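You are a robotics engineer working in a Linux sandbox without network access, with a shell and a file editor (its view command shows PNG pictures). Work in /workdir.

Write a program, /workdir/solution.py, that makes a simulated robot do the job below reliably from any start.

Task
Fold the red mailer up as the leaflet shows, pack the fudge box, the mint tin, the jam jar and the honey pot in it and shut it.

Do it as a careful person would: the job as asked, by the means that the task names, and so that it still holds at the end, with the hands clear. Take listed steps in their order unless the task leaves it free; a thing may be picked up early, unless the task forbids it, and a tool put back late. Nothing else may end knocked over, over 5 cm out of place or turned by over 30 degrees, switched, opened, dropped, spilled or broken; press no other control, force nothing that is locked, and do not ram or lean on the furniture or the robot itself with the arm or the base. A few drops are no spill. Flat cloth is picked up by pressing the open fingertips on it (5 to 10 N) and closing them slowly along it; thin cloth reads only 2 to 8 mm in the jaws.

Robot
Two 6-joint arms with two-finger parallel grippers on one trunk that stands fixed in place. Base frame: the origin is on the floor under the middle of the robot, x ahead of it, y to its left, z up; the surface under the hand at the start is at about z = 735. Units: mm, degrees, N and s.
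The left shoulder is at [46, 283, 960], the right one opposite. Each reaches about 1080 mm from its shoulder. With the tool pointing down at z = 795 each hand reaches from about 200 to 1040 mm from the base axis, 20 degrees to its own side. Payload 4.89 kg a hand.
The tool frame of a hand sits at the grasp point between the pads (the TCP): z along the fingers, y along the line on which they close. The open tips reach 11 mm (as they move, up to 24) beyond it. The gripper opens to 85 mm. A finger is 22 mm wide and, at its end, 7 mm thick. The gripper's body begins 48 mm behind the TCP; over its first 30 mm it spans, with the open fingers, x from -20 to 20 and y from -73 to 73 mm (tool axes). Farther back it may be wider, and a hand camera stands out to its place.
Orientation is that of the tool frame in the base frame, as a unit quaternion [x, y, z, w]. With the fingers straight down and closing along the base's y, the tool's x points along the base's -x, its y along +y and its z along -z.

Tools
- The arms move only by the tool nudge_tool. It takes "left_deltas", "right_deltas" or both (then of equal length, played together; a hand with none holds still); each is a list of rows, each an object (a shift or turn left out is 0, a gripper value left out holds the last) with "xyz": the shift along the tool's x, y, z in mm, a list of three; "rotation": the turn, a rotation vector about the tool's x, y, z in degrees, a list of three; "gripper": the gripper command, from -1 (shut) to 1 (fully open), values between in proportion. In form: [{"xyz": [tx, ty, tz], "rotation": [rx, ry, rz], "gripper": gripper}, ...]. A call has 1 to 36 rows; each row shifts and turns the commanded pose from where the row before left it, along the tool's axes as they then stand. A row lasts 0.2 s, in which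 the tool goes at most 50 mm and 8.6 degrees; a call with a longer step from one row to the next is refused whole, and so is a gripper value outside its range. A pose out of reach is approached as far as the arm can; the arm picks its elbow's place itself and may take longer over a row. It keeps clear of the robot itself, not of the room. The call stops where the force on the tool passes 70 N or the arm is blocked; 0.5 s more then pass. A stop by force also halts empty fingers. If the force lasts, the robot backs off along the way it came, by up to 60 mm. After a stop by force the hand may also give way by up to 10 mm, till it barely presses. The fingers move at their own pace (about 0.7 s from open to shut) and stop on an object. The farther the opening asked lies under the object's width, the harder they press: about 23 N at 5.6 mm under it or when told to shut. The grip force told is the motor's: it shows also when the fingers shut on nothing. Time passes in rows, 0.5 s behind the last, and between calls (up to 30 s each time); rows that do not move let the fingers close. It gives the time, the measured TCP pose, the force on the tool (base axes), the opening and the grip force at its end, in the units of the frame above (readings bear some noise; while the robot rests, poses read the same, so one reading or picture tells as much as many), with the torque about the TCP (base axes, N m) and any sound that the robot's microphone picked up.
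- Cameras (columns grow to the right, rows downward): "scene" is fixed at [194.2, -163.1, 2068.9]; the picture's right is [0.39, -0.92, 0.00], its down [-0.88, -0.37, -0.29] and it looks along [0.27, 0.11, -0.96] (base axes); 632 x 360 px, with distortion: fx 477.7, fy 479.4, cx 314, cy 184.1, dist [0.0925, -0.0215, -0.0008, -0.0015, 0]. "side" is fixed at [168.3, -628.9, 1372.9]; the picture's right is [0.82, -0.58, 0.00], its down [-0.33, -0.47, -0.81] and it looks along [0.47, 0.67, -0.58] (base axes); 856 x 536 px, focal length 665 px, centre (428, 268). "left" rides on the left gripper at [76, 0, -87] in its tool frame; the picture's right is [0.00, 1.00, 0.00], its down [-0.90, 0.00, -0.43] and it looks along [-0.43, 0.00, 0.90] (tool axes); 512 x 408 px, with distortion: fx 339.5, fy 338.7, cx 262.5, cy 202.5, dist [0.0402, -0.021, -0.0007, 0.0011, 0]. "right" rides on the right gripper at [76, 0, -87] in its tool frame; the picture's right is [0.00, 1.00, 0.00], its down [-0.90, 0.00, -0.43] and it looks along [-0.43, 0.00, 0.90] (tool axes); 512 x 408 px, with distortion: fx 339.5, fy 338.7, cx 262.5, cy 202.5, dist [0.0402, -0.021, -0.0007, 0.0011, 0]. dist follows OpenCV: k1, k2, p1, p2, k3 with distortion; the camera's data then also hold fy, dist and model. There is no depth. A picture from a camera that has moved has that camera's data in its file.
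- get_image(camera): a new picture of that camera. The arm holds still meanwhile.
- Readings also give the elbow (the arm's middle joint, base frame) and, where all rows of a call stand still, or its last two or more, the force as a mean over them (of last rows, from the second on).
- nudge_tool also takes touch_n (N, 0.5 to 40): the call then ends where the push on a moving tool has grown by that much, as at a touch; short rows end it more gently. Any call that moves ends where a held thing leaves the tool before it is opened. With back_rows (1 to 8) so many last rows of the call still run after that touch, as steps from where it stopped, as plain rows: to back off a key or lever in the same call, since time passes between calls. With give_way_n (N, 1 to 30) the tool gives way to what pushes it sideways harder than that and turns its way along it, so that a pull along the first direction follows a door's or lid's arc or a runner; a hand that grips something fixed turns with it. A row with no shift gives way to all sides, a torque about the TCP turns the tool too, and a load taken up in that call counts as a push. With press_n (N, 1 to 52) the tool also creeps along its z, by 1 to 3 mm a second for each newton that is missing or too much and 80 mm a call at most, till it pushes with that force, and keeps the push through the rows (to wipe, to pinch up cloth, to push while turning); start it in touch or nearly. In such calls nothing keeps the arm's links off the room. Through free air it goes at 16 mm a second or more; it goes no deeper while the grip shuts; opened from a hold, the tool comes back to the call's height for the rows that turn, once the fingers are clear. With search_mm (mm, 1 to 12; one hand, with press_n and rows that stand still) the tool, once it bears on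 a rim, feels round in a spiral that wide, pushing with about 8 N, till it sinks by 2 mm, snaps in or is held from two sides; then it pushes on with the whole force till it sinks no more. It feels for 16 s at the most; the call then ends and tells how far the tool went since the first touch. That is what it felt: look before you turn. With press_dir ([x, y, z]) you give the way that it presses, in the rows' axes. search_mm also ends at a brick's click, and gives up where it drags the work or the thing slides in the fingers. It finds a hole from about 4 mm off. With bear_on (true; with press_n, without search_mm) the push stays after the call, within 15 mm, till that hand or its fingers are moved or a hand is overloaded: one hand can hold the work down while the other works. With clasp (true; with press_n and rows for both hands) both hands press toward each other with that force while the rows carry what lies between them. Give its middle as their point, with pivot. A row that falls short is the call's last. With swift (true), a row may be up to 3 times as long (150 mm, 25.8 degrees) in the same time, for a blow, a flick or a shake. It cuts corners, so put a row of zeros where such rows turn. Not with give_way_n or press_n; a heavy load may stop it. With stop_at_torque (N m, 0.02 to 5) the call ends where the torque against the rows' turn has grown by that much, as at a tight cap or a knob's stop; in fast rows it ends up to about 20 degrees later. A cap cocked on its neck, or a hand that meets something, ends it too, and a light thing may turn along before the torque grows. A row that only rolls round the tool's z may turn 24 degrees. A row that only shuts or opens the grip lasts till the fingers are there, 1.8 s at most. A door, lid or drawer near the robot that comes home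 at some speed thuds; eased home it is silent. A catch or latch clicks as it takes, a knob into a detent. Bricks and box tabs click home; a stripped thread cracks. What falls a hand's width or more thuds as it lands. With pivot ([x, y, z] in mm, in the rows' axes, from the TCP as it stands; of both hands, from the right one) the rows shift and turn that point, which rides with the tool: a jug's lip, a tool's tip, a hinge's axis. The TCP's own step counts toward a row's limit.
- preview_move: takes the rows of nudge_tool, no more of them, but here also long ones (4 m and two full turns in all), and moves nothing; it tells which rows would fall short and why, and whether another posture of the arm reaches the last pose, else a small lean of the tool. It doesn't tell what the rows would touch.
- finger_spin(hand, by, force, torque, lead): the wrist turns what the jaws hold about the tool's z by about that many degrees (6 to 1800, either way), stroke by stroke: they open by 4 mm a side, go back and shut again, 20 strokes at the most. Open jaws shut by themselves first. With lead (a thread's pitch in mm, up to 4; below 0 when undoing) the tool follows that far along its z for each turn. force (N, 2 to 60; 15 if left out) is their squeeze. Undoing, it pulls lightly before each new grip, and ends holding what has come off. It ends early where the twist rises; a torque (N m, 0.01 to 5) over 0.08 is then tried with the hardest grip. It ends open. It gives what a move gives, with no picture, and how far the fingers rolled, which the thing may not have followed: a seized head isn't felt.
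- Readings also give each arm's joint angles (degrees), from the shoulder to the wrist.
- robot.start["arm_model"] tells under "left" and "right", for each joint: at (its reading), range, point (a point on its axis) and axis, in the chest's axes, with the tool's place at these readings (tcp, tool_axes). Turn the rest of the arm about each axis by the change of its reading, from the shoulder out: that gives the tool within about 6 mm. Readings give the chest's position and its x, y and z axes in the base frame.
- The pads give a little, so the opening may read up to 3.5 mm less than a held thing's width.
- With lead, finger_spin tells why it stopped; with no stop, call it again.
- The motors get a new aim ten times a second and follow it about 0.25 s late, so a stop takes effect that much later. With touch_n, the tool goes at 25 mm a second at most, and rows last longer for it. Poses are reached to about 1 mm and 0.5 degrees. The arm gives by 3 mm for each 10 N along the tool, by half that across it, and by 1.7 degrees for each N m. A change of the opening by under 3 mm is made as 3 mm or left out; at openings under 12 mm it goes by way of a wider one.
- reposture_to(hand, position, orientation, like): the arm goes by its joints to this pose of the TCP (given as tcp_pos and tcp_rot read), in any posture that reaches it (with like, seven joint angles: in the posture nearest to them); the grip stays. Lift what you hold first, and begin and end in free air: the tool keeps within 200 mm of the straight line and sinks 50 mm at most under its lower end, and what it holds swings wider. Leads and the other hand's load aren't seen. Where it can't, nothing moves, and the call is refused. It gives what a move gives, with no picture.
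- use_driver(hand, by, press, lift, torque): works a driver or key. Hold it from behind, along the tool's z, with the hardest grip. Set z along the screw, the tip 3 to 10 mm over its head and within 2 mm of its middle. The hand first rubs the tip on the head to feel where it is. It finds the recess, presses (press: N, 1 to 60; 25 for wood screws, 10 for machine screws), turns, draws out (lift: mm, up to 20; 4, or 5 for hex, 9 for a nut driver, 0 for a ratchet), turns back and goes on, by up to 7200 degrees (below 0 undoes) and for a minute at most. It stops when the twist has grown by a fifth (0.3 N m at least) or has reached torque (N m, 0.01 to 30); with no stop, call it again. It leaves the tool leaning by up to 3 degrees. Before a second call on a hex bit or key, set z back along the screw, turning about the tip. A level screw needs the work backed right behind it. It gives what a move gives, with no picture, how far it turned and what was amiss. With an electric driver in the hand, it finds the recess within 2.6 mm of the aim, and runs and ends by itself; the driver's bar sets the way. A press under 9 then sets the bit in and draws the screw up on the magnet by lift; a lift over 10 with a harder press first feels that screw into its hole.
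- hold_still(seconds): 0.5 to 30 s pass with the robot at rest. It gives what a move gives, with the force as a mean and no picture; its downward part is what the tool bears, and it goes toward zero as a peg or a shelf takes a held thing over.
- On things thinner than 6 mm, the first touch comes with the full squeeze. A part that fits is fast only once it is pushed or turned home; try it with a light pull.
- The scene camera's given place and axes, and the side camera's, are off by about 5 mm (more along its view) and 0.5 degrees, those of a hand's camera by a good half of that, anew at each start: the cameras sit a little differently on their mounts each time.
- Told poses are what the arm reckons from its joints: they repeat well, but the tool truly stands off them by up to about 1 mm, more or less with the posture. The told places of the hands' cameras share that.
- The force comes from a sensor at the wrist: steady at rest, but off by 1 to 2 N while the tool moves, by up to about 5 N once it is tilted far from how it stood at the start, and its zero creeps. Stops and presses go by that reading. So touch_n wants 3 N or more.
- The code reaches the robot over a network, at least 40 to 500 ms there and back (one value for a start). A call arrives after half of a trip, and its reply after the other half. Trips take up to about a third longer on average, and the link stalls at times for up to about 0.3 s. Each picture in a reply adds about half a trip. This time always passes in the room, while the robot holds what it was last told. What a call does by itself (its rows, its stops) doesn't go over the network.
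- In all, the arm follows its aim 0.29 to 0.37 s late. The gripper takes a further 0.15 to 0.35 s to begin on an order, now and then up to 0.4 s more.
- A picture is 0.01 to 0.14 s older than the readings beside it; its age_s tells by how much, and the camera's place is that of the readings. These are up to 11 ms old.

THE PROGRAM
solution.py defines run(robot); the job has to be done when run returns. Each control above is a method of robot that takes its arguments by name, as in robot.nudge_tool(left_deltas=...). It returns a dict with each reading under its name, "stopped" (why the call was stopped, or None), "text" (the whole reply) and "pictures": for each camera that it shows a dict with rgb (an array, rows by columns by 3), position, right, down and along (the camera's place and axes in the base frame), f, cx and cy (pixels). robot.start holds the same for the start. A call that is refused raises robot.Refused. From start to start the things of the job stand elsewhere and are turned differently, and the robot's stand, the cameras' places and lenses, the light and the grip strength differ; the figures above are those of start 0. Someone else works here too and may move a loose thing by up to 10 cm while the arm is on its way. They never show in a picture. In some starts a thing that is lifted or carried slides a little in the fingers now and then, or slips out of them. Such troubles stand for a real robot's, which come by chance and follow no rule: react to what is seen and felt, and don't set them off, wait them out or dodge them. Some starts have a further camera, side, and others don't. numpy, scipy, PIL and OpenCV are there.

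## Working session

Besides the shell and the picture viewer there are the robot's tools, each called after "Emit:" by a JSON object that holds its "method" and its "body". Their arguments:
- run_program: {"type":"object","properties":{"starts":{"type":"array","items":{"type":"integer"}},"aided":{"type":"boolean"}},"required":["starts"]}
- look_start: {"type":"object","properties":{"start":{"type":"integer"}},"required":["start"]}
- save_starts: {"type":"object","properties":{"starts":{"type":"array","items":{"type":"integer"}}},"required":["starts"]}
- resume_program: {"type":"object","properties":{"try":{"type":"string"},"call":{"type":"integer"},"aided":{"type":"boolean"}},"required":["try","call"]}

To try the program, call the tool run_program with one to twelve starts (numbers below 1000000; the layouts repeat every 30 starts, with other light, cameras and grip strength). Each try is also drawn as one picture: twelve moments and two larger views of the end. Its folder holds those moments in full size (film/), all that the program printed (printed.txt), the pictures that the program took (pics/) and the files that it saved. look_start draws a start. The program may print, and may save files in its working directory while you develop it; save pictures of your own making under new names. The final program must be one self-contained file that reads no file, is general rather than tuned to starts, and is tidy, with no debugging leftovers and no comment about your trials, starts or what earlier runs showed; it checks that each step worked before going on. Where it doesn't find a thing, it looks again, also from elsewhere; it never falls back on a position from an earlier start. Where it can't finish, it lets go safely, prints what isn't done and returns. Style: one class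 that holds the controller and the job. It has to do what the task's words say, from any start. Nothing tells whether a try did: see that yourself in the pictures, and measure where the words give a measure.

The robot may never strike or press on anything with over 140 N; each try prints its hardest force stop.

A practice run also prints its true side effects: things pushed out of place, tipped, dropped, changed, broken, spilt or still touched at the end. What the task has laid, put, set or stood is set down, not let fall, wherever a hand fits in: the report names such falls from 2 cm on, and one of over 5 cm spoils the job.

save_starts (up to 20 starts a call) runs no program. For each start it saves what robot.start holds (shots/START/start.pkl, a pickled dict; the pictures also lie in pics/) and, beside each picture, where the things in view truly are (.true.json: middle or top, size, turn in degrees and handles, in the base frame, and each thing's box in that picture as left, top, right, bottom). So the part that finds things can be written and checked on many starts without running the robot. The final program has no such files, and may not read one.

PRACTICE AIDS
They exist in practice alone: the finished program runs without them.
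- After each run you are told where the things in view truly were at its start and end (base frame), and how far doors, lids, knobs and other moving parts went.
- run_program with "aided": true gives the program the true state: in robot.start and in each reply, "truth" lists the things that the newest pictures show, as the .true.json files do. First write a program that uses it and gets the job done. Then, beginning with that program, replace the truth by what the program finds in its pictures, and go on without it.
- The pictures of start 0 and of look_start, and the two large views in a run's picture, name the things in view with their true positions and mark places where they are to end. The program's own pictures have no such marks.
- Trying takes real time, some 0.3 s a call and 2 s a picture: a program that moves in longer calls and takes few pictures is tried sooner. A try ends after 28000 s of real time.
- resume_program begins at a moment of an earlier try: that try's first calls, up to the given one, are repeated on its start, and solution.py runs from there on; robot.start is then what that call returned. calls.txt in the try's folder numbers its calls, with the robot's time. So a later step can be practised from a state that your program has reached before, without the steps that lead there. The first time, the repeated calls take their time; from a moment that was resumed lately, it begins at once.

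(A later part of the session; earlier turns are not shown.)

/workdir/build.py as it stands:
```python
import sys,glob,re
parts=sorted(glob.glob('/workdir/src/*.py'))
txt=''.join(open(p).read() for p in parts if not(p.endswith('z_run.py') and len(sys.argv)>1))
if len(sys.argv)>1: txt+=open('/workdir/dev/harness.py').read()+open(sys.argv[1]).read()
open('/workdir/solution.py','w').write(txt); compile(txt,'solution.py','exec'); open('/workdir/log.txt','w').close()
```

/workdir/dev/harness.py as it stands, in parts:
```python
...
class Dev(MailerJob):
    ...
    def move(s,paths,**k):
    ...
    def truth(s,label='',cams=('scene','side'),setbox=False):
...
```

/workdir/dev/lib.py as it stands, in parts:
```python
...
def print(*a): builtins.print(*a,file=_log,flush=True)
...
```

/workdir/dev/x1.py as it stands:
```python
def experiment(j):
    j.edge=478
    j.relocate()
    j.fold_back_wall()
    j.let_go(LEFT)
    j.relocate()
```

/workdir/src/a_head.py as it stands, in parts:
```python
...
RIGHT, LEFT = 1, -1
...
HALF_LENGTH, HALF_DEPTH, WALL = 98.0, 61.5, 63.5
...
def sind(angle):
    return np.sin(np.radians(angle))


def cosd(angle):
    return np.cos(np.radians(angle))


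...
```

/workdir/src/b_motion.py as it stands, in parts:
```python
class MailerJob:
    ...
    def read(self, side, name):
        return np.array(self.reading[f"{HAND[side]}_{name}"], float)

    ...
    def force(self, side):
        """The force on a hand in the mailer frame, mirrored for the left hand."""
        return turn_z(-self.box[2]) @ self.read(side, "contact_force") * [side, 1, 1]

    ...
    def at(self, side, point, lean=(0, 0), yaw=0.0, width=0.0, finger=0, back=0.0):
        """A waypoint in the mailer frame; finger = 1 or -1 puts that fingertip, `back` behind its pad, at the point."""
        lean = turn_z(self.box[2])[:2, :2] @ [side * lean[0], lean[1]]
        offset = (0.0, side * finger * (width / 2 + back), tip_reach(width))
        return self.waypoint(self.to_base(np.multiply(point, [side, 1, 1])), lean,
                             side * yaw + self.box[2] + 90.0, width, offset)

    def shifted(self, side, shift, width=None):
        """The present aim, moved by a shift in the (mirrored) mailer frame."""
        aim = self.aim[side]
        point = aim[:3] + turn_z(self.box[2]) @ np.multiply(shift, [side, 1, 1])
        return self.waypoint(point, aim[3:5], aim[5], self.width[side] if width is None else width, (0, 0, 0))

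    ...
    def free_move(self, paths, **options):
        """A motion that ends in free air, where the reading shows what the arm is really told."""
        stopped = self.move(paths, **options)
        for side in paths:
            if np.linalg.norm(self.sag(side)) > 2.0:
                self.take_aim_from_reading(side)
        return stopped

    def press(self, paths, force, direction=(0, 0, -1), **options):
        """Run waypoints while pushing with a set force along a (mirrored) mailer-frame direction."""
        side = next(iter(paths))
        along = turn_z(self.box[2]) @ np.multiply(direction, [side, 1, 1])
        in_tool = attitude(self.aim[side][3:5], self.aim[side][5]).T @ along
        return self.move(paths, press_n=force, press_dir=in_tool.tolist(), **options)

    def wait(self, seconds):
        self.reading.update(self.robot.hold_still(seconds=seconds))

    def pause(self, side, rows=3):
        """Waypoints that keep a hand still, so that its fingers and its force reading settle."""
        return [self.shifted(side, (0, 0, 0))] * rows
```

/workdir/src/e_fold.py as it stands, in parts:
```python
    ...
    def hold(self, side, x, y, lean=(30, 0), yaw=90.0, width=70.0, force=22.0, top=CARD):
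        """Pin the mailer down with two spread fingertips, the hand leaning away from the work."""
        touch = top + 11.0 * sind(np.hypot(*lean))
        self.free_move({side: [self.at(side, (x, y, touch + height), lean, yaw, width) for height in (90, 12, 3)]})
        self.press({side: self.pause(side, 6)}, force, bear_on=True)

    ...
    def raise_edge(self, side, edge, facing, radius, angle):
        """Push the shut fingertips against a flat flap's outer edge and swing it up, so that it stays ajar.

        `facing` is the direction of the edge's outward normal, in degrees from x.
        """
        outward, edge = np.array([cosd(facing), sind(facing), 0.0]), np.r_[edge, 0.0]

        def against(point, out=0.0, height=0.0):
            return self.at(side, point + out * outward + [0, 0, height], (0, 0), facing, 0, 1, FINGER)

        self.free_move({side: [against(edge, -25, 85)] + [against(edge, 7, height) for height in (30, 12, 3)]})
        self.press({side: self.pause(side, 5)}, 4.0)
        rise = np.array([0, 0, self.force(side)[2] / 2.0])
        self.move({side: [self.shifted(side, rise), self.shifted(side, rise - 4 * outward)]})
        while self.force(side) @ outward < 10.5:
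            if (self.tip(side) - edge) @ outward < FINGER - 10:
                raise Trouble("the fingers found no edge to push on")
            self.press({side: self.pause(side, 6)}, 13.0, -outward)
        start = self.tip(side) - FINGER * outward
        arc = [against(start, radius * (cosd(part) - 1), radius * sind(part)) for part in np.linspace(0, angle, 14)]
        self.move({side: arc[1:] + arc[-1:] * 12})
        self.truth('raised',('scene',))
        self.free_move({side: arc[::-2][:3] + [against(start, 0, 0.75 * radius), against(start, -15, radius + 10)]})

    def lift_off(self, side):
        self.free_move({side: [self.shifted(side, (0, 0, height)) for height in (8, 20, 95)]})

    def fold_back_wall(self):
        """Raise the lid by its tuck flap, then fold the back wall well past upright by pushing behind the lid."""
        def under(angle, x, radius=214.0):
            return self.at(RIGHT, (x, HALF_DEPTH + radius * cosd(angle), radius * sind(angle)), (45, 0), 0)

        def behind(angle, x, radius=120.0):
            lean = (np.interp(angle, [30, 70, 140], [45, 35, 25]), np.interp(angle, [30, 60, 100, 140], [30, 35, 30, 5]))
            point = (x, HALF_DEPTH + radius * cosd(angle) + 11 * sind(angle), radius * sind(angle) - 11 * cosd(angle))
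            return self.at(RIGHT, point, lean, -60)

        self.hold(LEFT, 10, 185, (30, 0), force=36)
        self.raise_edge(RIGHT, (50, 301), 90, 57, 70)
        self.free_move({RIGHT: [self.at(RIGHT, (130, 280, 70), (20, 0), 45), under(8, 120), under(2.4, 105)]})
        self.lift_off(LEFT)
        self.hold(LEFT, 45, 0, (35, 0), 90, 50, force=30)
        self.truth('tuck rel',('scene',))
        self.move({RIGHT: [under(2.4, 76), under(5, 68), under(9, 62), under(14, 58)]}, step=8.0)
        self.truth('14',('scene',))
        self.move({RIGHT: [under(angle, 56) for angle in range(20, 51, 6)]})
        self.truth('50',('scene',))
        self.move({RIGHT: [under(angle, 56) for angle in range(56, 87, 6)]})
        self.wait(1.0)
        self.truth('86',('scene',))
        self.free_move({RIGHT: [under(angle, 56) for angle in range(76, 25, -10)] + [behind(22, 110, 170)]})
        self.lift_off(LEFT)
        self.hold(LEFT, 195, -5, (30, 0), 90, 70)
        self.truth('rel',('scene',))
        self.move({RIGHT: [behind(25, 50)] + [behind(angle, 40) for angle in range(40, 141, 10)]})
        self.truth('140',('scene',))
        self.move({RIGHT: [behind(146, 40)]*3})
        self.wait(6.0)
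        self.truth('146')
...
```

Emit:
{"method": "resume_program", "body": {"try": "033_start23", "call": 49, "aided": true}}

```text
start 23: the program ran to its end; ended at 150 s after 41 calls; force stops 0; side effects: none; picture: runs/034_start23/film.png
truly, at the start (base frame, mm): red mailer middle [612.0, -38.0, 736.0], turned -102.0 degrees; fudge box middle [820.0, -294.0, 746.0], turned 84.0 degrees; red mailer inside top [616.0, -39.0, 738.0], turned -102.0 degrees; mint tin middle [570.0, -405.0, 747.0], turned -159.0 degrees; jam jar middle [611.0, 277.0, 753.0], turned 24.0 degrees; honey pot middle [839.0, 176.0, 753.0], turned 43.0 degrees; red mailer left inner wall middle [653.0, 157.0, 736.0], turned to 0.0 degrees (shut 90.0, open 0.0); red mailer left wall top middle [646.0, 123.0, 736.0], turned to 0.0 degrees (shut 90.0, open 0.0); red mailer left front ear middle [548.0, 101.0, 736.0], turned to -0.0 degrees (shut 90.0, open 0.0); red mailer left outer wall middle [639.0, 89.0, 736.0], turned to 0.0 degrees (shut 90.0, open 0.0); red mailer right inner wall middle [570.0, -233.0, 736.0], turned to 0.0 degrees (shut 90.0, open 0.0); red mailer right wall top middle [577.0, -199.0, 736.0], turned to 0.0 degrees (shut 90.0, open 0.0); red mailer right outer wall middle [584.0, -165.0, 736.0], turned to 0.0 degrees (shut 90.0, open 0.0); red mailer left back ear middle [727.0, 63.0, 736.0], turned to 0.0 degrees (shut 90.0, open 0.0); red mailer right back ear middle [676.0, -177.0, 736.0], turned to 0.0 degrees (shut 90.0, open 0.0); red mailer right front ear middle [496.0, -138.0, 736.0], turned to -0.0 degrees (shut 90.0, open 0.0)
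truly, at the end (base frame, mm): red mailer middle [571.0, -55.0, 737.0], turned -88.0 degrees; fudge box middle [820.0, -294.0, 746.0], turned 84.0 degrees; red mailer inside top [575.0, -55.0, 738.0], turned -88.0 degrees; mint tin middle [570.0, -405.0, 747.0], turned -159.0 degrees; jam jar middle [611.0, 277.0, 753.0], turned 24.0 degrees; honey pot middle [839.0, 176.0, 753.0], turned 43.0 degrees; red mailer left inner wall middle [563.0, 144.0, 736.0], turned to 0.1 degrees (shut 90.0, open 0.0); red mailer left front ear middle [501.0, 65.0, 766.0], turned to -0.5 degrees (shut 90.0, open 0.0); red mailer left wall top middle [564.0, 110.0, 737.0], turned to -0.1 degrees (shut 90.0, open 0.0); red mailer left outer wall middle [566.0, 75.0, 737.0], turned to -0.0 degrees (shut 90.0, open 0.0); red mailer right inner wall middle [578.0, -254.0, 737.0], turned to -0.0 degrees (shut 90.0, open 0.0); red mailer left back ear middle [658.0, 71.0, 737.0], turned to 0.1 degrees (shut 90.0, open 0.0); red mailer right wall top middle [577.0, -220.0, 737.0], turned to -0.1 degrees (shut 90.0, open 0.0); red mailer right back ear middle [667.0, -174.0, 737.0], turned to 0.2 degrees (shut 90.0, open 0.0); red mailer right outer wall middle [576.0, -185.0, 737.0], turned to 0.4 degrees (shut 90.0, open 0.0); red mailer right front ear middle [510.0, -180.0, 766.0], turned to -0.5 degrees (shut 90.0, open 0.0)
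truly, parts that move: red mailer left inner wall turns from 90 (shut) to 0 (open) degrees: 0 at the start, 0 to 0.2 on the way, 0.1 at the end; red mailer left wall top turns from 90 (shut) to 0 (open) degrees: 0 at the start, -0.1 to 0 on the way, -0.1 at the end; red mailer left front ear turns from 90 (shut) to 0 (open) degrees: -0 at the start, -14.1 to -0 on the way, -0.5 at the end; red mailer left outer wall turns from 90 (shut) to 0 (open) degrees: 0 at the start, -0.1 to 0.3 on the way, -0 at the end; red mailer right inner wall turns from 90 (shut) to 0 (open) degrees: 0 at the start, 0 to 0 on the way, -0 at the end; red mailer right wall top turns from 90 (shut) to 0 (open) degrees: 0 at the start, -0.1 to 0 on the way, -0.1 at the end; red mailer right outer wall turns from 90 (shut) to 0 (open) degrees: 0 at the start, 0 to 0.5 on the way, 0.4 at the end; red mailer left back ear turns from 90 (shut) to 0 (open) degrees: 0 at the start, 0 to 0.1 on the way, 0.1 at the end
```

```bash
cd /workdir && cat log.txt
```

```text
----------- 08:43:43
== locate [569.0, -55.0, 736.0] -88.0 tilt 0 
   box [569.3 -55.2 -88.4] 13
t77.0 L tip[9.5 183.8  9. ] e[-0.6 -1.1 -2.6] F[-0.6 1.1 -0.9] w70.4 
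t79.6 L tip[9.2 185.3  6.4] e[-0. 0. 0.] F[1.3 -4.8 35.1] w73.5 
t83.6 R tip[50. 315.6  2.7] e[-0.  0.1 -0.3] F[0.2 -0. -0.2] w0.0 
t85.4 R tip[50.1 315.7 -0.2] e[0. 0. 0.] F[0.2 0.4 6. ] w0.0 
t86.5 R tip[49.6 311.4 -0.4] e[-0.4 -0.3 -3.2] F[0.3 0.4 0.3] w0.0 
t88.5 R tip[49.9 305.9  1.3] e[0. 0. 0.] F[-1.6 11.8 -0.6] w0.0 
t94.2 R tip[50. 265.2 54. ] e[0.1 -2.8 -0.9] F[-0.2 0.5 -0.3] w0.0 
== raised [569.0, -55.0, 737.0] -88.0 tilt 0 TUCK=12
t96.1 R tip[50.2 287.8 66.9] e[0.3 -2.8 -1.4] F[0.1 0.8 -0.1] w0.0 
t100.6 R tip[105.2 275.7  9.2] e[0.1 0.5 0.3] F[-0.7 0.6 0.3] w0.0 
t103.1 L tip[8.8 185.4 100.3] e[0.2 0.2 -0.1] F[-0.7 0.5 -0.7] w69.8 
t105.4 L tip[45. -0.5 12.5] e[-0. -0.5 0.3] F[-1.  0.2 -1. ] w49.6 
t107.4 L tip[45.  0.6 7.4] e[-0. 0. 0.] F[1.5 -4.9 30. ] w51.5 
== tuck rel [569.0, -55.0, 736.0] -88.0 tilt 0 FW=83 TUCK=12
t110.7 R tip[57.9 269.4 52. ] e[-0.2 0.3 0.3] F[-0.8 0.3 -0.4] w0.0 
== 14 [570.0, -55.0, 736.0] -88.0 tilt 0 FW=83 TUCK=10
t112.8 R tip[55.5 200.1 164.3] e[-0.5 1.1 0.4] F[-1.3 0.3 -0.7] w0.0 
== 50 [570.0, -55.0, 736.0] -88.0 tilt 0 FW=83
t115.0 R tip[55.4 77.5 214.5] e[-0.7 1.1 1.1] F[-1.3 0.5 -0.2] w0.0 
== 86 [570.0, -55.0, 736.0] -88.0 tilt 0 FW=83
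t121.0 R tip[110. 223.3 53.9] e[-0.  0.1 0.4] F[0.2 0.9 -0.4] w0.0 
t123.4 L tip[44.8  0.1 102.2] e[0. -0.5 0.1] F[-0.9 1.2 -1.3] w49.6 
t125.5 L tip[195.3 -5.1 11.6] e[0.2 -0.1 -0.1] F[-0.1 0.8 -0.8] w70.7 
t127.5 L tip[195.4 -4.3  6.9] e[-0. 0. 0.] F[-0.7 -4.4 22.9] w71.9 
== rel [571.0, -55.0, 737.0] -88.0 tilt 0 TUCK=10
t131.0 R tip[40.6 -23.3 87. ] e[0.7 0.2 1.4] F[-0.6 0.7 -0.2] w0.0 
== 140 [571.0, -55.0, 737.0] -88.0 tilt 0 FW=83
t132.6 R tip[40.4 -32.2 77. ] e[0.4 -0.2 0.8] F[-0.6 0.3 -0.1] w0.0 
== 146 [571.0, -55.0, 737.0] -88.0 tilt 0 FW=83
t146.0 R tip[259.9 60.7 171.2] e[-0.  0.8 1.2] F[-0.4 0. -0.8] w0.0 
t149.7 L tip[209.9 -10.4 150. ] e[-0. -0.4 -0. ] F[-0.5 0.1 -0.8] w70.1 
== locate [571.0, -55.0, 737.0] -88.0 tilt 0 
   box [570.7 -55.  -87.8] 13
real 107
```

```bash
cd /workdir && python3 - <<'E'
p='/workdir/src/e_fold.py'; s=open(p).read()
a=s.index("        self.press({side: self.pause(side, 5)}, 4.0)"); b=s.index("        while self.force(side) @ outward")
s=s[:a]+'''        self.press({side: self.pause(side, 5)}, 3.5)
        self.move({side: [self.shifted(side, -4 * outward + [0, 0, 0.5])]})
'''+s[b:]
s=s.replace('''        arc = [against(start, radius * (cosd(part) - 1), radius * sind(part)) for part in np.linspace(0, angle, 14)]
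        self.move({side: arc[1:] + arc[-1:] * 12})
''','''        angles = np.linspace(0, angle, 14)
        radii = radius - np.interp(angles, [0, 15, 45], [0, 0.5, 3.0])
        arc = [against(start, part * cosd(turn) - radius, part * sind(turn)) for turn, part in zip(angles, radii)]
        for k in (1,4,7,10): self.move({side: arc[k:k+3]}); self.truth(str(k),('scene',))
        self.move({side: arc[-1:] * 10})
''')
s=s.replace("        self.truth('tuck rel',('scene',))\n","        assert self.truth('tuck rel',('scene',))['red mailer tuck flap']['now']>25\n")
open(p,'w').write(s)
E
python3 build.py dev/x1.py
```

```text
(no output)
```

Emit:
{"method": "resume_program", "body": {"try": "033_start23", "call": 49, "aided": true}}

```text
start 23: the program ran to its end; ended at 157 s after 50 calls; force stops 0; side effects: none; picture: runs/035_start23/film.png
truly, at the start (base frame, mm): red mailer middle [612.0, -38.0, 736.0], turned -102.0 degrees; fudge box middle [820.0, -294.0, 746.0], turned 84.0 degrees; red mailer inside top [616.0, -39.0, 738.0], turned -102.0 degrees; mint tin middle [570.0, -405.0, 747.0], turned -159.0 degrees; jam jar middle [611.0, 277.0, 753.0], turned 24.0 degrees; honey pot middle [839.0, 176.0, 753.0], turned 43.0 degrees; red mailer left inner wall middle [653.0, 157.0, 736.0], turned to 0.0 degrees (shut 90.0, open 0.0); red mailer left wall top middle [646.0, 123.0, 736.0], turned to 0.0 degrees (shut 90.0, open 0.0); red mailer left front ear middle [548.0, 101.0, 736.0], turned to -0.0 degrees (shut 90.0, open 0.0); red mailer left outer wall middle [639.0, 89.0, 736.0], turned to 0.0 degrees (shut 90.0, open 0.0); red mailer right inner wall middle [570.0, -233.0, 736.0], turned to 0.0 degrees (shut 90.0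, open 0.0); red mailer right wall top middle [577.0, -199.0, 736.0], turned to 0.0 degrees (shut 90.0, open 0.0); red mailer right outer wall middle [584.0, -165.0, 736.0], turned to 0.0 degrees (shut 90.0, open 0.0); red mailer left back ear middle [727.0, 63.0, 736.0], turned to 0.0 degrees (shut 90.0, open 0.0); red mailer right back ear middle [676.0, -177.0, 736.0], turned to 0.0 degrees (shut 90.0, open 0.0); red mailer right front ear middle [496.0, -138.0, 736.0], turned to -0.0 degrees (shut 90.0, open 0.0)
truly, at the end (base frame, mm): red mailer middle [509.0, -5.0, 737.0], turned -100.0 degrees; fudge box middle [820.0, -294.0, 746.0], turned 84.0 degrees; red mailer inside top [513.0, -6.0, 738.0], turned -100.0 degrees; mint tin middle [570.0, -405.0, 747.0], turned -159.0 degrees; jam jar middle [611.0, 277.0, 753.0], turned 24.0 degrees; honey pot middle [839.0, 176.0, 753.0], turned 43.0 degrees; red mailer left back ear middle [605.0, 103.0, 762.0], turned to -0.9 degrees (shut 90.0, open 0.0); red mailer left lid wing middle [672.0, 79.0, 820.0], turned to 0.4 degrees (shut 90.0, open 0.0); red mailer left front ear middle [464.0, 126.0, 766.0], turned to -0.5 degrees (shut 90.0, open 0.0); red mailer left wall top middle [536.0, 157.0, 737.0], turned to -0.4 degrees (shut 90.0, open 0.0); red mailer left inner wall middle [542.0, 191.0, 737.0], turned to 0.4 degrees (shut 90.0, open 0.0); red mailer left outer wall middle [530.0, 123.0, 737.0], turned to 0.0 degrees (shut 90.0, open 0.0); red mailer right lid wing middle [633.0, -138.0, 825.0], turned to 14.3 degrees (shut 90.0, open 0.0); red mailer back wall middle [585.0, -18.0, 764.0], turned to 59.1 degrees (shut 90.0, open 0.0); red mailer lid middle [653.0, -30.0, 819.0], turned to -30.2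 degrees (shut 90.0, open 0.0); red mailer front wall middle [444.0, 6.0, 767.0], turned to 82.1 degrees (shut 90.0, open 0.0)
truly, parts that move: red mailer left inner wall turns from 90 (shut) to 0 (open) degrees: 0 at the start, 0 to 0.8 on the way, 0.4 at the end; red mailer left wall top turns from 90 (shut) to 0 (open) degrees: 0 at the start, -0.4 to 2.8 on the way, -0.4 at the end; red mailer left front ear turns from 90 (shut) to 0 (open) degrees: -0 at the start, -0.5 to -0 on the way, -0.5 at the end; red mailer left outer wall turns from 90 (shut) to 0 (open) degrees: 0 at the start, 0 to 2.3 on the way, 0 at the end; red mailer right inner wall turns from 90 (shut) to 0 (open) degrees: 0 at the start, 0 to 0 on the way, 0 at the end; red mailer right wall top turns from 90 (shut) to 0 (open) degrees: 0 at the start, 0 to 0 on the way, 0 at the end; red mailer right outer wall turns from 90 (shut) to 0 (open) degrees: 0 at the start, -1.1 to 0 on the way, -1.1 at the end; red mailer left back ear turns from 90 (shut) to 0 (open) degrees: 0 at the start, -2.5 to 0.1 on the way, -0.9 at the end
```

```bash
cd /workdir && cat log.txt
```

```text
----------- 08:46:39
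== locate [569.0, -55.0, 736.0] -88.0 tilt 0 
   box [569.3 -55.2 -88.4] 13
t77.0 L tip[9.5 183.8  9.5] e[-0.6 -1. -2.1] F[0.1 1.4 -0.9] w70.4 
t79.6 L tip[9.4 185.4  6.4] e[-0. 0. 0.] F[1.2 -4.1 35. ] w73.5 
t83.6 R tip[50.3 315.2  3.7] e[0.4 -0.3 0.7] F[-0.2 0.7 -0.3] w0.0 
t85.4 R tip[49.6 315.6 -0.3] e[0. 0. 0.] F[-0.6 -2.  4.1] w0.0 
t86.3 R tip[50.1 312.7 -0.2] e[0.5 1.1 -0.4] F[-0.8 1.6 3. ] w0.0 
t88.3 R tip[50. 306.  -0.4] e[0. 0. 0.] F[-0.6 9.3 1.8] w0.0 
t90.2 R tip[50.1 305.6 -0.3] e[0. 0. 0.] F[-1.4 12.1 1.7] w0.0 
t91.5 R tip[50.1 303.4 14.2] e[-0.1 0.5 -1.2] F[-1. 13.3 -1.4] w0.0 
== 1 [569.0, -55.0, 737.0] -88.0 tilt 0 TUCK=15
t93.1 R tip[50.2 295.9 30.3] e[0.1 0.7 1.2] F[-1.5 12.9 3.2] w0.0 
== 4 [569.0, -55.0, 737.0] -89.0 tilt 0 TUCK=34
t94.7 R tip[50.2 284.8 43.2] e[-0.  0.4 3.1] F[0.5 9.8 4.6] w0.0 
== 7 [569.0, -55.0, 737.0] -89.0 tilt 0 TUCK=51
t96.2 R tip[50.1 271.  51.9] e[-0. -0.7 3.4] F[-1.1 7.5 7.4] w0.0 
== 10 [569.0, -55.0, 737.0] -89.0 tilt 0 TUCK=67
t99.2 R tip[50.2 266.2 54. ] e[0. -0.8 3.6] F[0.1 6. 6.2] w0.0 
== raised [569.0, -55.0, 737.0] -89.0 tilt 0 TUCK=72
t101.3 R tip[49.5 287.3 65.4] e[-0.7 -3. -1.3] F[-0.4 0.2 0. ] w0.0 
t106.0 R tip[105.5 276.1  8.8] e[0.5 0.9 -0.2] F[-1.2 -0.1 -0.4] w0.0 
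t108.5 L tip[9.4 185.2 100.5] e[0.5 -0.2 0. ] F[0.2 0.6 -1.5] w70.1 
t110.8 L tip[45.  0.2 12. ] e[-0.  0.1 -0.3] F[-0.3 0.8 -0.9] w49.9 
t112.8 L tip[45.  0.7 7.9] e[-0. 0. 0.] F[0.8 -3.6 30.1] w51.5 
== tuck rel [569.0, -55.0, 736.0] -88.0 tilt 0 FW=83 TUCK=38
t116.1 R tip[60.7 270.5 51.1] e[2.7 1.4 -0.6] F[4.2 3.5 -1.3] w0.0 
== 14 [576.0, -51.0, 736.0] -84.0 tilt 0 BW=7 FW=83 LID=6 TUCK=44
t118.2 R tip[58.4 200.1 163. ] e[2.3 1.1 -0.9] F[2.4 1.2 -1.9] w0.0 
== 50 [579.0, -50.0, 736.0] -82.0 tilt 0 BW=40 FW=83 LID=11 TUCK=37
t120.5 R tip[61.3 78.6 214.2] e[5.2 2.1 0.9] F[10.2 2.5 -1.9] w0.0 
== 86 [580.0, -49.0, 740.0] -81.0 tilt 2 BW=78 FW=83 lO=2 LID=9 TUCK=32
t126.5 R tip[110.3 223.3 54.4] e[0.3 0.1 0.9] F[0. 0.4 0.2] w0.0 
t128.7 L tip[45.2  1. 102.9] e[0.5 0.3 0.3] F[-1.3 1.2 -1.4] w49.9 
t130.8 L tip[194.6 -4.8 12. ] e[-0.3 0.2 0.4] F[-0.3 1.3 0.1] w70.1 
t132.7 L tip[194.4 -4.2  6.9] e[-0. 0. 0.] F[-2.5 -1.2 22.3] w71.6 
== rel [580.0, -50.0, 737.0] -81.0 tilt 0 TUCK=38
t136.9 R tip[41.2 -22.8 86.6] e[1.2 0.7 1.1] F[0.7 1.2 0.1] w0.0 
== 140 [521.0, -10.0, 750.0] -96.0 tilt 6 lBE=-2 lO=2 lT=3 LID=-26 rW=17
t139.2 R tip[41.3 -31.8 77. ] e[1.2 0.2 0.8] F[-0.2 0.8 -0.1] w0.0 
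== 146 [509.0, -5.0, 740.0] -100.0 tilt 2 BW=116 lBE=-2 lO=2 LID=-22 rW=18
t152.5 R tip[260.6 60.8 170.6] e[0.7 0.9 0.6] F[-0.6 0.3 -0.3] w0.0 
t156.5 L tip[210.7 -10.2 150.5] e[0.8 -0.2 0.6] F[-0.5 0.8 -0.6] w69.8 
== locate [509.0, -5.0, 737.0] -100.0 tilt 0 BW=59 FW=82 LID=-30 rW=14
   box [508.7  -5.1 -99.6] 9
real 115
```

```bash
cd /workdir && cat > dev/sheet.py <<'E'
import cv2,glob,sys,numpy as np
# sheet.py run cam x0 y0 x1 y1 scale idx...
run,cam=sys.argv[1:3]; x0,y0,x1,y1=map(int,sys.argv[3:7]); sc=float(sys.argv[7])
fs=sorted(glob.glob(f'/workdir/runs/{run}*/film/*.png' if cam=='film' else f'/workdir/runs/{run}*/pics/*{cam}.png'))
idx=[int(a) for a in sys.argv[8:]] or range(len(fs)); ims=[]
for i in idx:
    im=cv2.resize(cv2.imread(fs[i])[y0:y1,x0:x1],None,fx=sc,fy=sc,interpolation=cv2.INTER_CUBIC); cv2.putText(im,fs[i].split('/')[-1][:-4],(4,16),0,.55,(0,255,255),2); ims.append(im)
n=max(1,min(len(ims),1500//ims[0].shape[1])); ims+=[ims[0]*0]*(-len(ims)%n)
cv2.imwrite('/workdir/v0.png',np.vstack([np.hstack(ims[i:i+n]) for i in range(0,len(ims),n)])); print(len(fs))
E
python3 dev/sheet.py 035 scene 170 60 450 330 1.75 -7 -6 -5 -4 -3 -2
```

```text
14
```

View /workdir/v0.png

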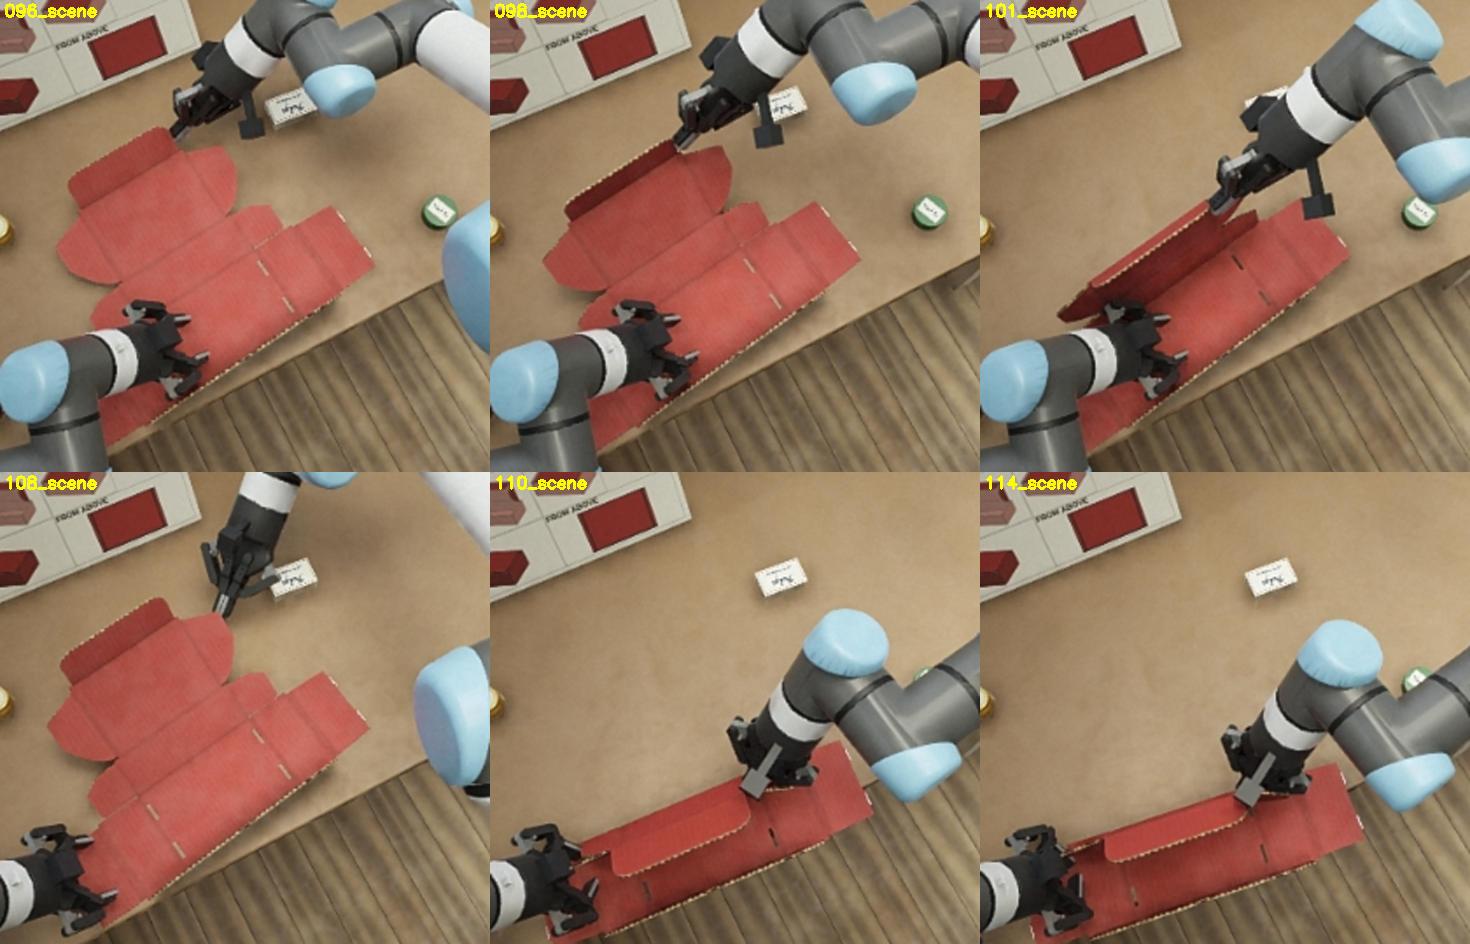

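```bash
cd /workdir && python3 - <<'E'
p='/workdir/src/e_fold.py'; s=open(p).read()
s=s.replace('''        for k in (1,4,7,10): self.move({side: arc[k:k+3]}); self.truth(str(k),('scene',))
        self.move({side: arc[-1:] * 10})
        self.truth('raised',('scene',))
''','''        self.move({side: arc[1:] + arc[-1:] * 10})
''')
s=s[:s.index('    def fold_back_wall')]
s+='''    def fold_back_wall(self):
        """Raise the tuck flap, take it between the jaws and carry the straight lid over, folding the back wall."""
        def carry(angle, width=0.0, up=0.0):
            lean = np.interp(angle, [60, 143], [0, 28])
            radius = 182.5 + np.interp(angle, [0, 30], [0, 0.7])
            point = (45, HALF_DEPTH + radius * cosd(angle) - 24 * sind(lean), 1.5 + radius * sind(angle) + 24 * cosd(lean) + up)
            return np.r_[self.at(RIGHT, point, (0, -lean), 90)[:9], width]

        self.hold(LEFT, 10, 185, (30, 0), force=36)
        self.raise_edge(RIGHT, (50, 301), 90, 57, 80)
        self.free_move({RIGHT: [self.at(RIGHT, (45, 264, height), (0, 0), 90, 70) for height in (70, 70, 70, 70, 30)]})
        self.truth('ajar',('scene',))
        self.move({RIGHT: [carry(0, 70)] * 2 + [carry(0, 30)] * 2 + [carry(0)] * 5}, step=10.0)
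        self.truth('pinch',('scene',))
        self.lift_off(LEFT)
        self.hold(LEFT, 195, -5, (30, 0), 90, 70, force=30)
        for part in (range(3,31,4),range(35,61,5),range(65,91,5),range(95,121,5),range(123,144,5)):
            self.move({RIGHT: [carry(angle) for angle in part]}, carrying=True)
            self.truth(str(part[-1]),('scene',))
        self.wait(6.0)
        self.move({RIGHT: [carry(angle) for angle in range(137, 83, -6)]}, carrying=True)
        self.truth('back',('scene',))
        self.free_move({RIGHT: [carry(84, 40)] * 3 + [carry(84, 40, 50), self.at(RIGHT, (210, 40, 270), (10, 0), 60, 40)]})
'''
open(p,'w').write(s)
E
python3 build.py dev/x1.py; python3 dev/fake.py "j.force=lambda s:np.ones(3)*19; j.fold_back_wall(); j.let_go(LEFT)" 275 400 490
```

```text
edge 275.0
   ['fold_back_wall:348'] {'arms': 27}
   ['lift_off:334', 'fold_back_wall:350'] {'arms': -3}
   ['hold:278', 'fold_back_wall:351'] {'left j3': 12}
   ['hold:279', 'fold_back_wall:351'] {'left j3': 12}
   ['fold_back_wall:353'] {'right trunk x': 136}
   ['fold_back_wall:353'] {'right trunk x': 59}
   ['fold_back_wall:356'] {'right trunk x': 77}
   ['let_go:286'] {'left j3': 12, 'left trunk x': 167}
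  robot time 56
edge 400.0
   ['fold_back_wall:348'] {'arms': 27}
   ['lift_off:334', 'fold_back_wall:350'] {'arms': -3}
   ['fold_back_wall:353'] {'right trunk x': 169}
  robot time 56
edge 490.0
   ['fold_back_wall:348'] {'arms': 27}
   ['lift_off:334', 'fold_back_wall:350'] {'arms': -3}
  robot time 56
```

Emit:
{"method": "resume_program", "body": {"try": "033_start23", "call": 49, "aided": true}}

```text
start 23: the program ran to its end; ended at 104 s after 14 calls; force stops 0; side effects: gift box lid is still touched; gift box flap is still touched; picture: runs/036_start23/film.png
truly, at the start (base frame, mm): red mailer middle [612.0, -38.0, 736.0], turned -102.0 degrees; fudge box middle [820.0, -294.0, 746.0], turned 84.0 degrees; red mailer inside top [616.0, -39.0, 738.0], turned -102.0 degrees; mint tin middle [570.0, -405.0, 747.0], turned -159.0 degrees; jam jar middle [611.0, 277.0, 753.0], turned 24.0 degrees; honey pot middle [839.0, 176.0, 753.0], turned 43.0 degrees; red mailer left inner wall middle [653.0, 157.0, 736.0], turned to 0.0 degrees (shut 90.0, open 0.0); red mailer left wall top middle [646.0, 123.0, 736.0], turned to 0.0 degrees (shut 90.0, open 0.0); red mailer left front ear middle [548.0, 101.0, 736.0], turned to -0.0 degrees (shut 90.0, open 0.0); red mailer left outer wall middle [639.0, 89.0, 736.0], turned to 0.0 degrees (shut 90.0, open 0.0); red mailer right inner wall middle [570.0, -233.0, 736.0], turned to 0.0 degrees (shut 90.0, open 0.0); red mailer right wall top middle [577.0, -199.0, 736.0], turned to 0.0 degrees (shut 90.0, open 0.0); red mailer right outer wall middle [584.0, -165.0, 736.0], turned to 0.0 degrees (shut 90.0, open 0.0); red mailer left back ear middle [727.0, 63.0, 736.0], turned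 to 0.0 degrees (shut 90.0, open 0.0); red mailer right back ear middle [676.0, -177.0, 736.0], turned to 0.0 degrees (shut 90.0, open 0.0); red mailer right front ear middle [496.0, -138.0, 736.0], turned to -0.0 degrees (shut 90.0, open 0.0)
truly, at the end (base frame, mm): red mailer middle [569.0, -55.0, 737.0], turned -89.0 degrees; fudge box middle [820.0, -294.0, 746.0], turned 84.0 degrees; red mailer inside top [573.0, -55.0, 738.0], turned -89.0 degrees; mint tin middle [570.0, -405.0, 747.0], turned -159.0 degrees; jam jar middle [611.0, 277.0, 753.0], turned 24.0 degrees; honey pot middle [839.0, 176.0, 753.0], turned 43.0 degrees; red mailer lid middle [753.0, -50.0, 736.0], turned to -0.0 degrees (shut 90.0, open 0.0); red mailer tuck flap middle [819.0, -49.0, 764.0], turned to 78.6 degrees (shut 90.0, open 0.0); red mailer back wall middle [662.0, -53.0, 736.0], turned to -0.1 degrees (shut 90.0, open 0.0); red mailer left lid wing middle [752.0, 60.0, 737.0], turned to 0.8 degrees (shut 90.0, open 0.0); red mailer right lid wing middle [757.0, -161.0, 737.0], turned to 1.3 degrees (shut 90.0, open 0.0); red mailer left back ear middle [658.0, 70.0, 737.0], turned to 0.2 degrees (shut 90.0, open 0.0); red mailer right back ear middle [664.0, -175.0, 737.0], turned to 0.2 degrees (shut 90.0, open 0.0); red mailer left outer wall middle [566.0, 75.0, 737.0], turned to 0.0 degrees (shut 90.0, open 0.0); red mailer right outer wall middle [572.0, -185.0, 737.0], turned to 0.0 degrees (shut 90.0, open 0.0); red mailer left wall top middle [565.0, 110.0, 737.0], turned to -0.0 degrees (shut 90.0, open 0.0)
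truly, parts that move: red mailer left inner wall turns from 90 (shut) to 0 (open) degrees: 0 at the start, 0 to 0 on the way, -0 at the end; red mailer left wall top turns from 90 (shut) to 0 (open) degrees: 0 at the start, 0 to 0 on the way, -0 at the end; red mailer left front ear turns from 90 (shut) to 0 (open) degrees: -0 at the start, -0.5 to -0 on the way, -0.5 at the end; red mailer left outer wall turns from 90 (shut) to 0 (open) degrees: 0 at the start, 0 to 0 on the way, 0 at the end; red mailer right inner wall turns from 90 (shut) to 0 (open) degrees: 0 at the start, 0 to 0 on the way, 0 at the end; red mailer right wall top turns from 90 (shut) to 0 (open) degrees: 0 at the start, 0 to 0 on the way, 0 at the end; red mailer right outer wall turns from 90 (shut) to 0 (open) degrees: 0 at the start, 0 to 0 on the way, 0 at the end; red mailer left back ear turns from 90 (shut) to 0 (open) degrees: 0 at the start, 0 to 0.2 on the way, 0.2 at the end
```

```bash
cd /workdir && cat log.txt
```

```text
----------- 08:51:08
== locate [569.0, -55.0, 736.0] -88.0 tilt 0 
   box [569.3 -55.2 -88.4] 13
t77.0 L tip[9.5 183.8  9. ] e[-0.6 -1.1 -2.6] F[-0.6 1.1 -0.9] w70.4 
t79.6 L tip[9.2 185.3  6.4] e[-0. 0. 0.] F[1.2 -4.7 34.3] w73.5 
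t83.6 R tip[50.8 316.  2.8] e[0.8 0.5 -0.2] F[-0. -0.2 -0.1] w0.0 
t85.3 R tip[50.2 316.5 -0.3] e[0. 0. 0.] F[0.8 -1.1 3.8] w0.0 
t86.2 R tip[50.3 312.8 -0.2] e[0.1 0.2 -0.4] F[-0.1 2.  2.8] w0.0 
t88.2 R tip[50.4 306.1 -0.4] e[0. 0. 0.] F[-0.3 8.3 2.3] w0.0 
t90.1 R tip[50.4 305.8 -0.2] e[0. 0. 0.] F[-1.9 12.3 1.4] w0.0 
t95.5 R tip[50.6 255.1 51.5] e[0.3 -2.8 -1.5] F[-0.2 -0.1 0.1] w0.0 
t97.4 R tip[49.9 287.7 64.6] e[-0.4 -2.8 -2.2] F[0.  0.3 -0.5] w0.0 
t99.3 R tip[45.3 264.4 30.4] e[0.2 0.3 0.1] F[-0.1 0.3 -0.4] w70.7 
== ajar [569.0, -55.0, 737.0] -89.0 tilt 0 TUCK=34
!! hand clearance 27 at row 2/11
Traceback (most recent call last):
  File "solution.py", line 429, in run
    try: experiment(j)
         ~~~~~~~~~~^^^
  File "solution.py", line 435, in experiment
    j.fold_back_wall()
    ~~~~~~~~~~~~~~~~^^
  File "solution.py", line 348, in fold_back_wall
    self.move({RIGHT: [carry(0, 70)] * 2 + [carry(0, 30)] * 2 + [carry(0)] * 5}, step=10.0)
    ~~~~~~~~~^^^^^^^^^^^^^^^^^^^^^^^^^^^^^^^^^^^^^^^^^^^^^^^^^^^^^^^^^^^^^^^^^^^^^^^^^^^^^^
  File "solution.py", line 384, in move
    r=super().move(paths,**k)
  File "solution.py", line 214, in move
    raise Trouble(stopped)
<run_path>.Trouble: the right hand fell short of its aim

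real 36
```

```bash
cd /workdir && python3 - <<'E'
p='/workdir/src/e_fold.py'; s=open(p).read()
s=s.replace("self.hold(LEFT, 10, 185, (30, 0), force=36)","self.hold(LEFT, 32, 175, (35, 0), 90, 76, force=42)")
s=s.replace("(50, 301), 90, 57, 80)","(45, 301), 90, 57, 72)").replace("[0, 0.5, 3.0])","[0, 0.5, 3.5])")
s=s.replace("point = (45, HALF_DEPTH + radius * cosd(angle) - 24","point = (55, HALF_DEPTH + radius * cosd(angle) - 24").replace("(0, -lean), 90)[:9]","(6, -lean), 90)[:9]")
s=s.replace("(45, 264, height), (0, 0), 90, 70)","(55, 264, height), (6, 0), 90, 70)")
s=s.replace('''        self.free_move({side: [self.shifted(side, (0, 0, height)) for height in (8, 20, 95)]})

''','''        self.free_move({side: [self.shifted(side, shift) for shift in ((0, 0, 8), (2, 0, 20), (45, 0, 90))]})

''')
open(p,'w').write(s)
E
python3 build.py dev/x1.py; python3 dev/fake.py "j.force=lambda s:np.ones(3)*19; j.fold_back_wall(); j.let_go(LEFT)" 400 490
```

```text
edge 400.0
   ['fold_back_wall:353'] {'right trunk x': 168}
  robot time 56
edge 490.0
  robot time 56
```

Emit:
{"method": "resume_program", "body": {"try": "033_start23", "call": 49, "aided": true}}

```text
start 23: the program ran to its end; ended at 141 s after 37 calls; force stops 0; side effects: none; picture: runs/037_start23/film.png
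truly, at the start (base frame, mm): red mailer middle [612.0, -38.0, 736.0], turned -102.0 degrees; fudge box middle [820.0, -294.0, 746.0], turned 84.0 degrees; red mailer inside top [616.0, -39.0, 738.0], turned -102.0 degrees; mint tin middle [570.0, -405.0, 747.0], turned -159.0 degrees; jam jar middle [611.0, 277.0, 753.0], turned 24.0 degrees; honey pot middle [839.0, 176.0, 753.0], turned 43.0 degrees; red mailer left inner wall middle [653.0, 157.0, 736.0], turned to 0.0 degrees (shut 90.0, open 0.0); red mailer left wall top middle [646.0, 123.0, 736.0], turned to 0.0 degrees (shut 90.0, open 0.0); red mailer left front ear middle [548.0, 101.0, 736.0], turned to -0.0 degrees (shut 90.0, open 0.0); red mailer left outer wall middle [639.0, 89.0, 736.0], turned to 0.0 degrees (shut 90.0, open 0.0); red mailer right inner wall middle [570.0, -233.0, 736.0], turned to 0.0 degrees (shut 90.0, open 0.0); red mailer right wall top middle [577.0, -199.0, 736.0], turned to 0.0 degrees (shut 90.0, open 0.0); red mailer right outer wall middle [584.0, -165.0, 736.0], turned to 0.0 degrees (shut 90.0, open 0.0); red mailer left back ear middle [727.0, 63.0, 736.0], turned to 0.0 degrees (shut 90.0, open 0.0); red mailer right back ear middle [676.0, -177.0, 736.0], turned to 0.0 degrees (shut 90.0, open 0.0); red mailer right front ear middle [496.0, -138.0, 736.0], turned to -0.0 degrees (shut 90.0, open 0.0)
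truly, at the end (base frame, mm): red mailer middle [568.0, -55.0, 737.0], turned -89.0 degrees; fudge box middle [820.0, -294.0, 746.0], turned 84.0 degrees; red mailer inside top [572.0, -55.0, 738.0], turned -89.0 degrees; mint tin middle [570.0, -405.0, 747.0], turned -159.0 degrees; jam jar middle [611.0, 277.0, 753.0], turned 24.0 degrees; honey pot middle [839.0, 176.0, 753.0], turned 43.0 degrees; red mailer left lid wing middle [655.0, 57.0, 857.0], turned to 0.7 degrees (shut 90.0, open 0.0); red mailer left inner wall middle [564.0, 144.0, 737.0], turned to 0.6 degrees (shut 90.0, open 0.0); red mailer left front ear middle [500.0, 66.0, 766.0], turned to -0.5 degrees (shut 90.0, open 0.0); red mailer left wall top middle [565.0, 109.0, 737.0], turned to -0.5 degrees (shut 90.0, open 0.0); red mailer left back ear middle [635.0, 68.0, 766.0], turned to -1.3 degrees (shut 90.0, open 0.0); red mailer left outer wall middle [565.0, 75.0, 737.0], turned to -0.0 degrees (shut 90.0, open 0.0); red mailer right lid wing middle [659.0, -164.0, 857.0], turned to 0.4 degrees (shut 90.0, open 0.0); red mailer tuck flap middle [673.0, -54.0, 942.0], turned to 5.2 degrees (shut 90.0, open 0.0); red mailer lid middle [657.0, -54.0, 856.0], turned to 1.3 degrees (shut 90.0, open 0.0); red mailer front wall middle [502.0, -57.0, 768.0], turned to 82.7 degrees (shut 90.0, open 0.0)
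truly, parts that move: red mailer left inner wall turns from 90 (shut) to 0 (open) degrees: 0 at the start, 0 to 2.5 on the way, 0.6 at the end; red mailer left wall top turns from 90 (shut) to 0 (open) degrees: 0 at the start, -0.7 to 1.7 on the way, -0.5 at the end; red mailer left front ear turns from 90 (shut) to 0 (open) degrees: -0 at the start, -0.5 to -0 on the way, -0.5 at the end; red mailer left outer wall turns from 90 (shut) to 0 (open) degrees: 0 at the start, -4.3 to 0 on the way, -0 at the end; red mailer right inner wall turns from 90 (shut) to 0 (open) degrees: 0 at the start, 0 to 0 on the way, 0 at the end; red mailer right wall top turns from 90 (shut) to 0 (open) degrees: 0 at the start, 0 to 0 on the way, 0 at the end; red mailer right outer wall turns from 90 (shut) to 0 (open) degrees: 0 at the start, 0 to 0 on the way, 0 at the end; red mailer left back ear turns from 90 (shut) to 0 (open) degrees: 0 at the start, -1.8 to 0.2 on the way, -1.3 at the end
```

```bash
cd /workdir && cat log.txt
```

```text
----------- 08:52:56
== locate [569.0, -55.0, 736.0] -88.0 tilt 0 
   box [569.3 -55.2 -88.4] 13
t77.2 L tip[31.6 173.9 10.1] e[-0.5 -1. -2.2] F[-0.2 0.5 -0.4] w76.3 
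t79.8 L tip[31.4 175.3  7.3] e[-0. 0. 0.] F[-1.3 -3.2 40.9] w79.7 
t83.8 R tip[44.9 315.2  2.9] e[-0.1 -0.2 -0.1] F[0.1 0.6 0. ] w0.0 
t85.5 R tip[45.3 315.7 -0.3] e[0. 0. 0.] F[2.5 -0.8 4.3] w0.0 
t86.4 R tip[45.2 313.1 -0.2] e[-0.1 1.3 -0.4] F[0.8 2.4 4. ] w0.0 
t88.4 R tip[45.4 306.3 -0.4] e[0. 0. 0.] F[-0.2 10.1 2.9] w0.0 
t90.3 R tip[45.5 306.  -0.3] e[0. 0. 0.] F[0. 11.9 1.9] w0.0 
t95.7 R tip[45.6 264.4 54.2] e[0.1 -1.1 3.6] F[0.2 6.2 8.8] w0.0 
t97.6 R tip[44.7 287.3 64.7] e[-0.7 -3.6 -2. ] F[0.1 0.2 -0.7] w0.0 
t99.3 R tip[55.3 264.5 30.4] e[0.2 0.5 0.2] F[-0.2 0.3 -0.3] w70.7 
== ajar [569.0, -55.0, 737.0] -88.0 tilt 0 TUCK=39
t104.1 R tip[55.7 244.8 27.6] e[0.8 1.2 2.2] F[-0.6 4.5 3.4] w3.1 
== pinch [569.0, -55.0, 737.0] -89.0 tilt 0 TUCK=88
t107.2 L tip[75.7 175.7 96. ] e[0.2 0.4 -0.2] F[-0.2 0.7 -1.5] w75.6 
t109.5 L tip[194.9 -4.9 11.2] e[-0.1 0.1 -0.5] F[-0.2 1.4 -0.6] w70.4 
t112.0 L tip[194.9 -3.9  6.8] e[-0. 0. 0.] F[-2.6 -4.1 30.7] w72.8 
t114.2 R tip[55.6 225.9 111.2] e[0.6 1.5 2.7] F[-2.  0.5 -2. ] w2.8 
== 27 [569.0, -55.0, 741.0] -88.0 tilt 0 BW=18 lI=2 lO=-4 lT=2 LID=11 TUCK=60
t116.7 R tip[55.5 155.8 187.4] e[0.5 3. 3.3] F[0.2 1.9 -1.6] w2.8 
== 60 [569.0, -55.0, 741.0] -89.0 tilt 0 BW=52 lI=2 lO=-4 LID=10 TUCK=27
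t119.1 R tip[55.  59.9 213. ] e[0. 2.9 4.8] F[0.3 1.9 -1.3] w3.1 
== 90 [569.0, -55.0, 740.0] -89.0 tilt 0 BW=84 lI=2 lO=-2 LID=8 TUCK=8
t121.5 R tip[55.2 -35.6 188.8] e[0.2 3.1 6.4] F[-0.4 1.7 -0.8] w3.1 
== 120 [568.0, -55.0, 739.0] -89.0 tilt 0 FW=83 lO=-2 LID=7 TUCK=-11
t123.4 R tip[54.5 -94.3 140.1] e[-0.5 2.  7.4] F[-1.1 2.  0. ] w3.1 
== 143 [567.0, -55.0, 737.0] -89.0 tilt 0 FW=83 LID=8 TUCK=-26
t133.0 R tip[55.5 63.5 212.9] e[0.4 3.1 4.7] F[1.1 -0. -0.8] w3.1 
== back [567.0, -55.0, 739.0] -89.0 tilt 0 BW=86 lO=-2 LID=3 TUCK=11
t137.0 R tip[208.5 42.4 275.1] e[-1.6 2.7 5.1] F[-0.7 -0.2 -0.2] w40.0 
t140.8 L tip[210.1 -9.9 150.8] e[0.2 0.2 0.8] F[-0.1 -0.3 -0.9] w70.1 
== locate [568.0, -55.0, 737.0] -89.0 tilt 0 FW=83 TUCK=5
   box [567.8 -55.3 -88.9] 8
real 108
```

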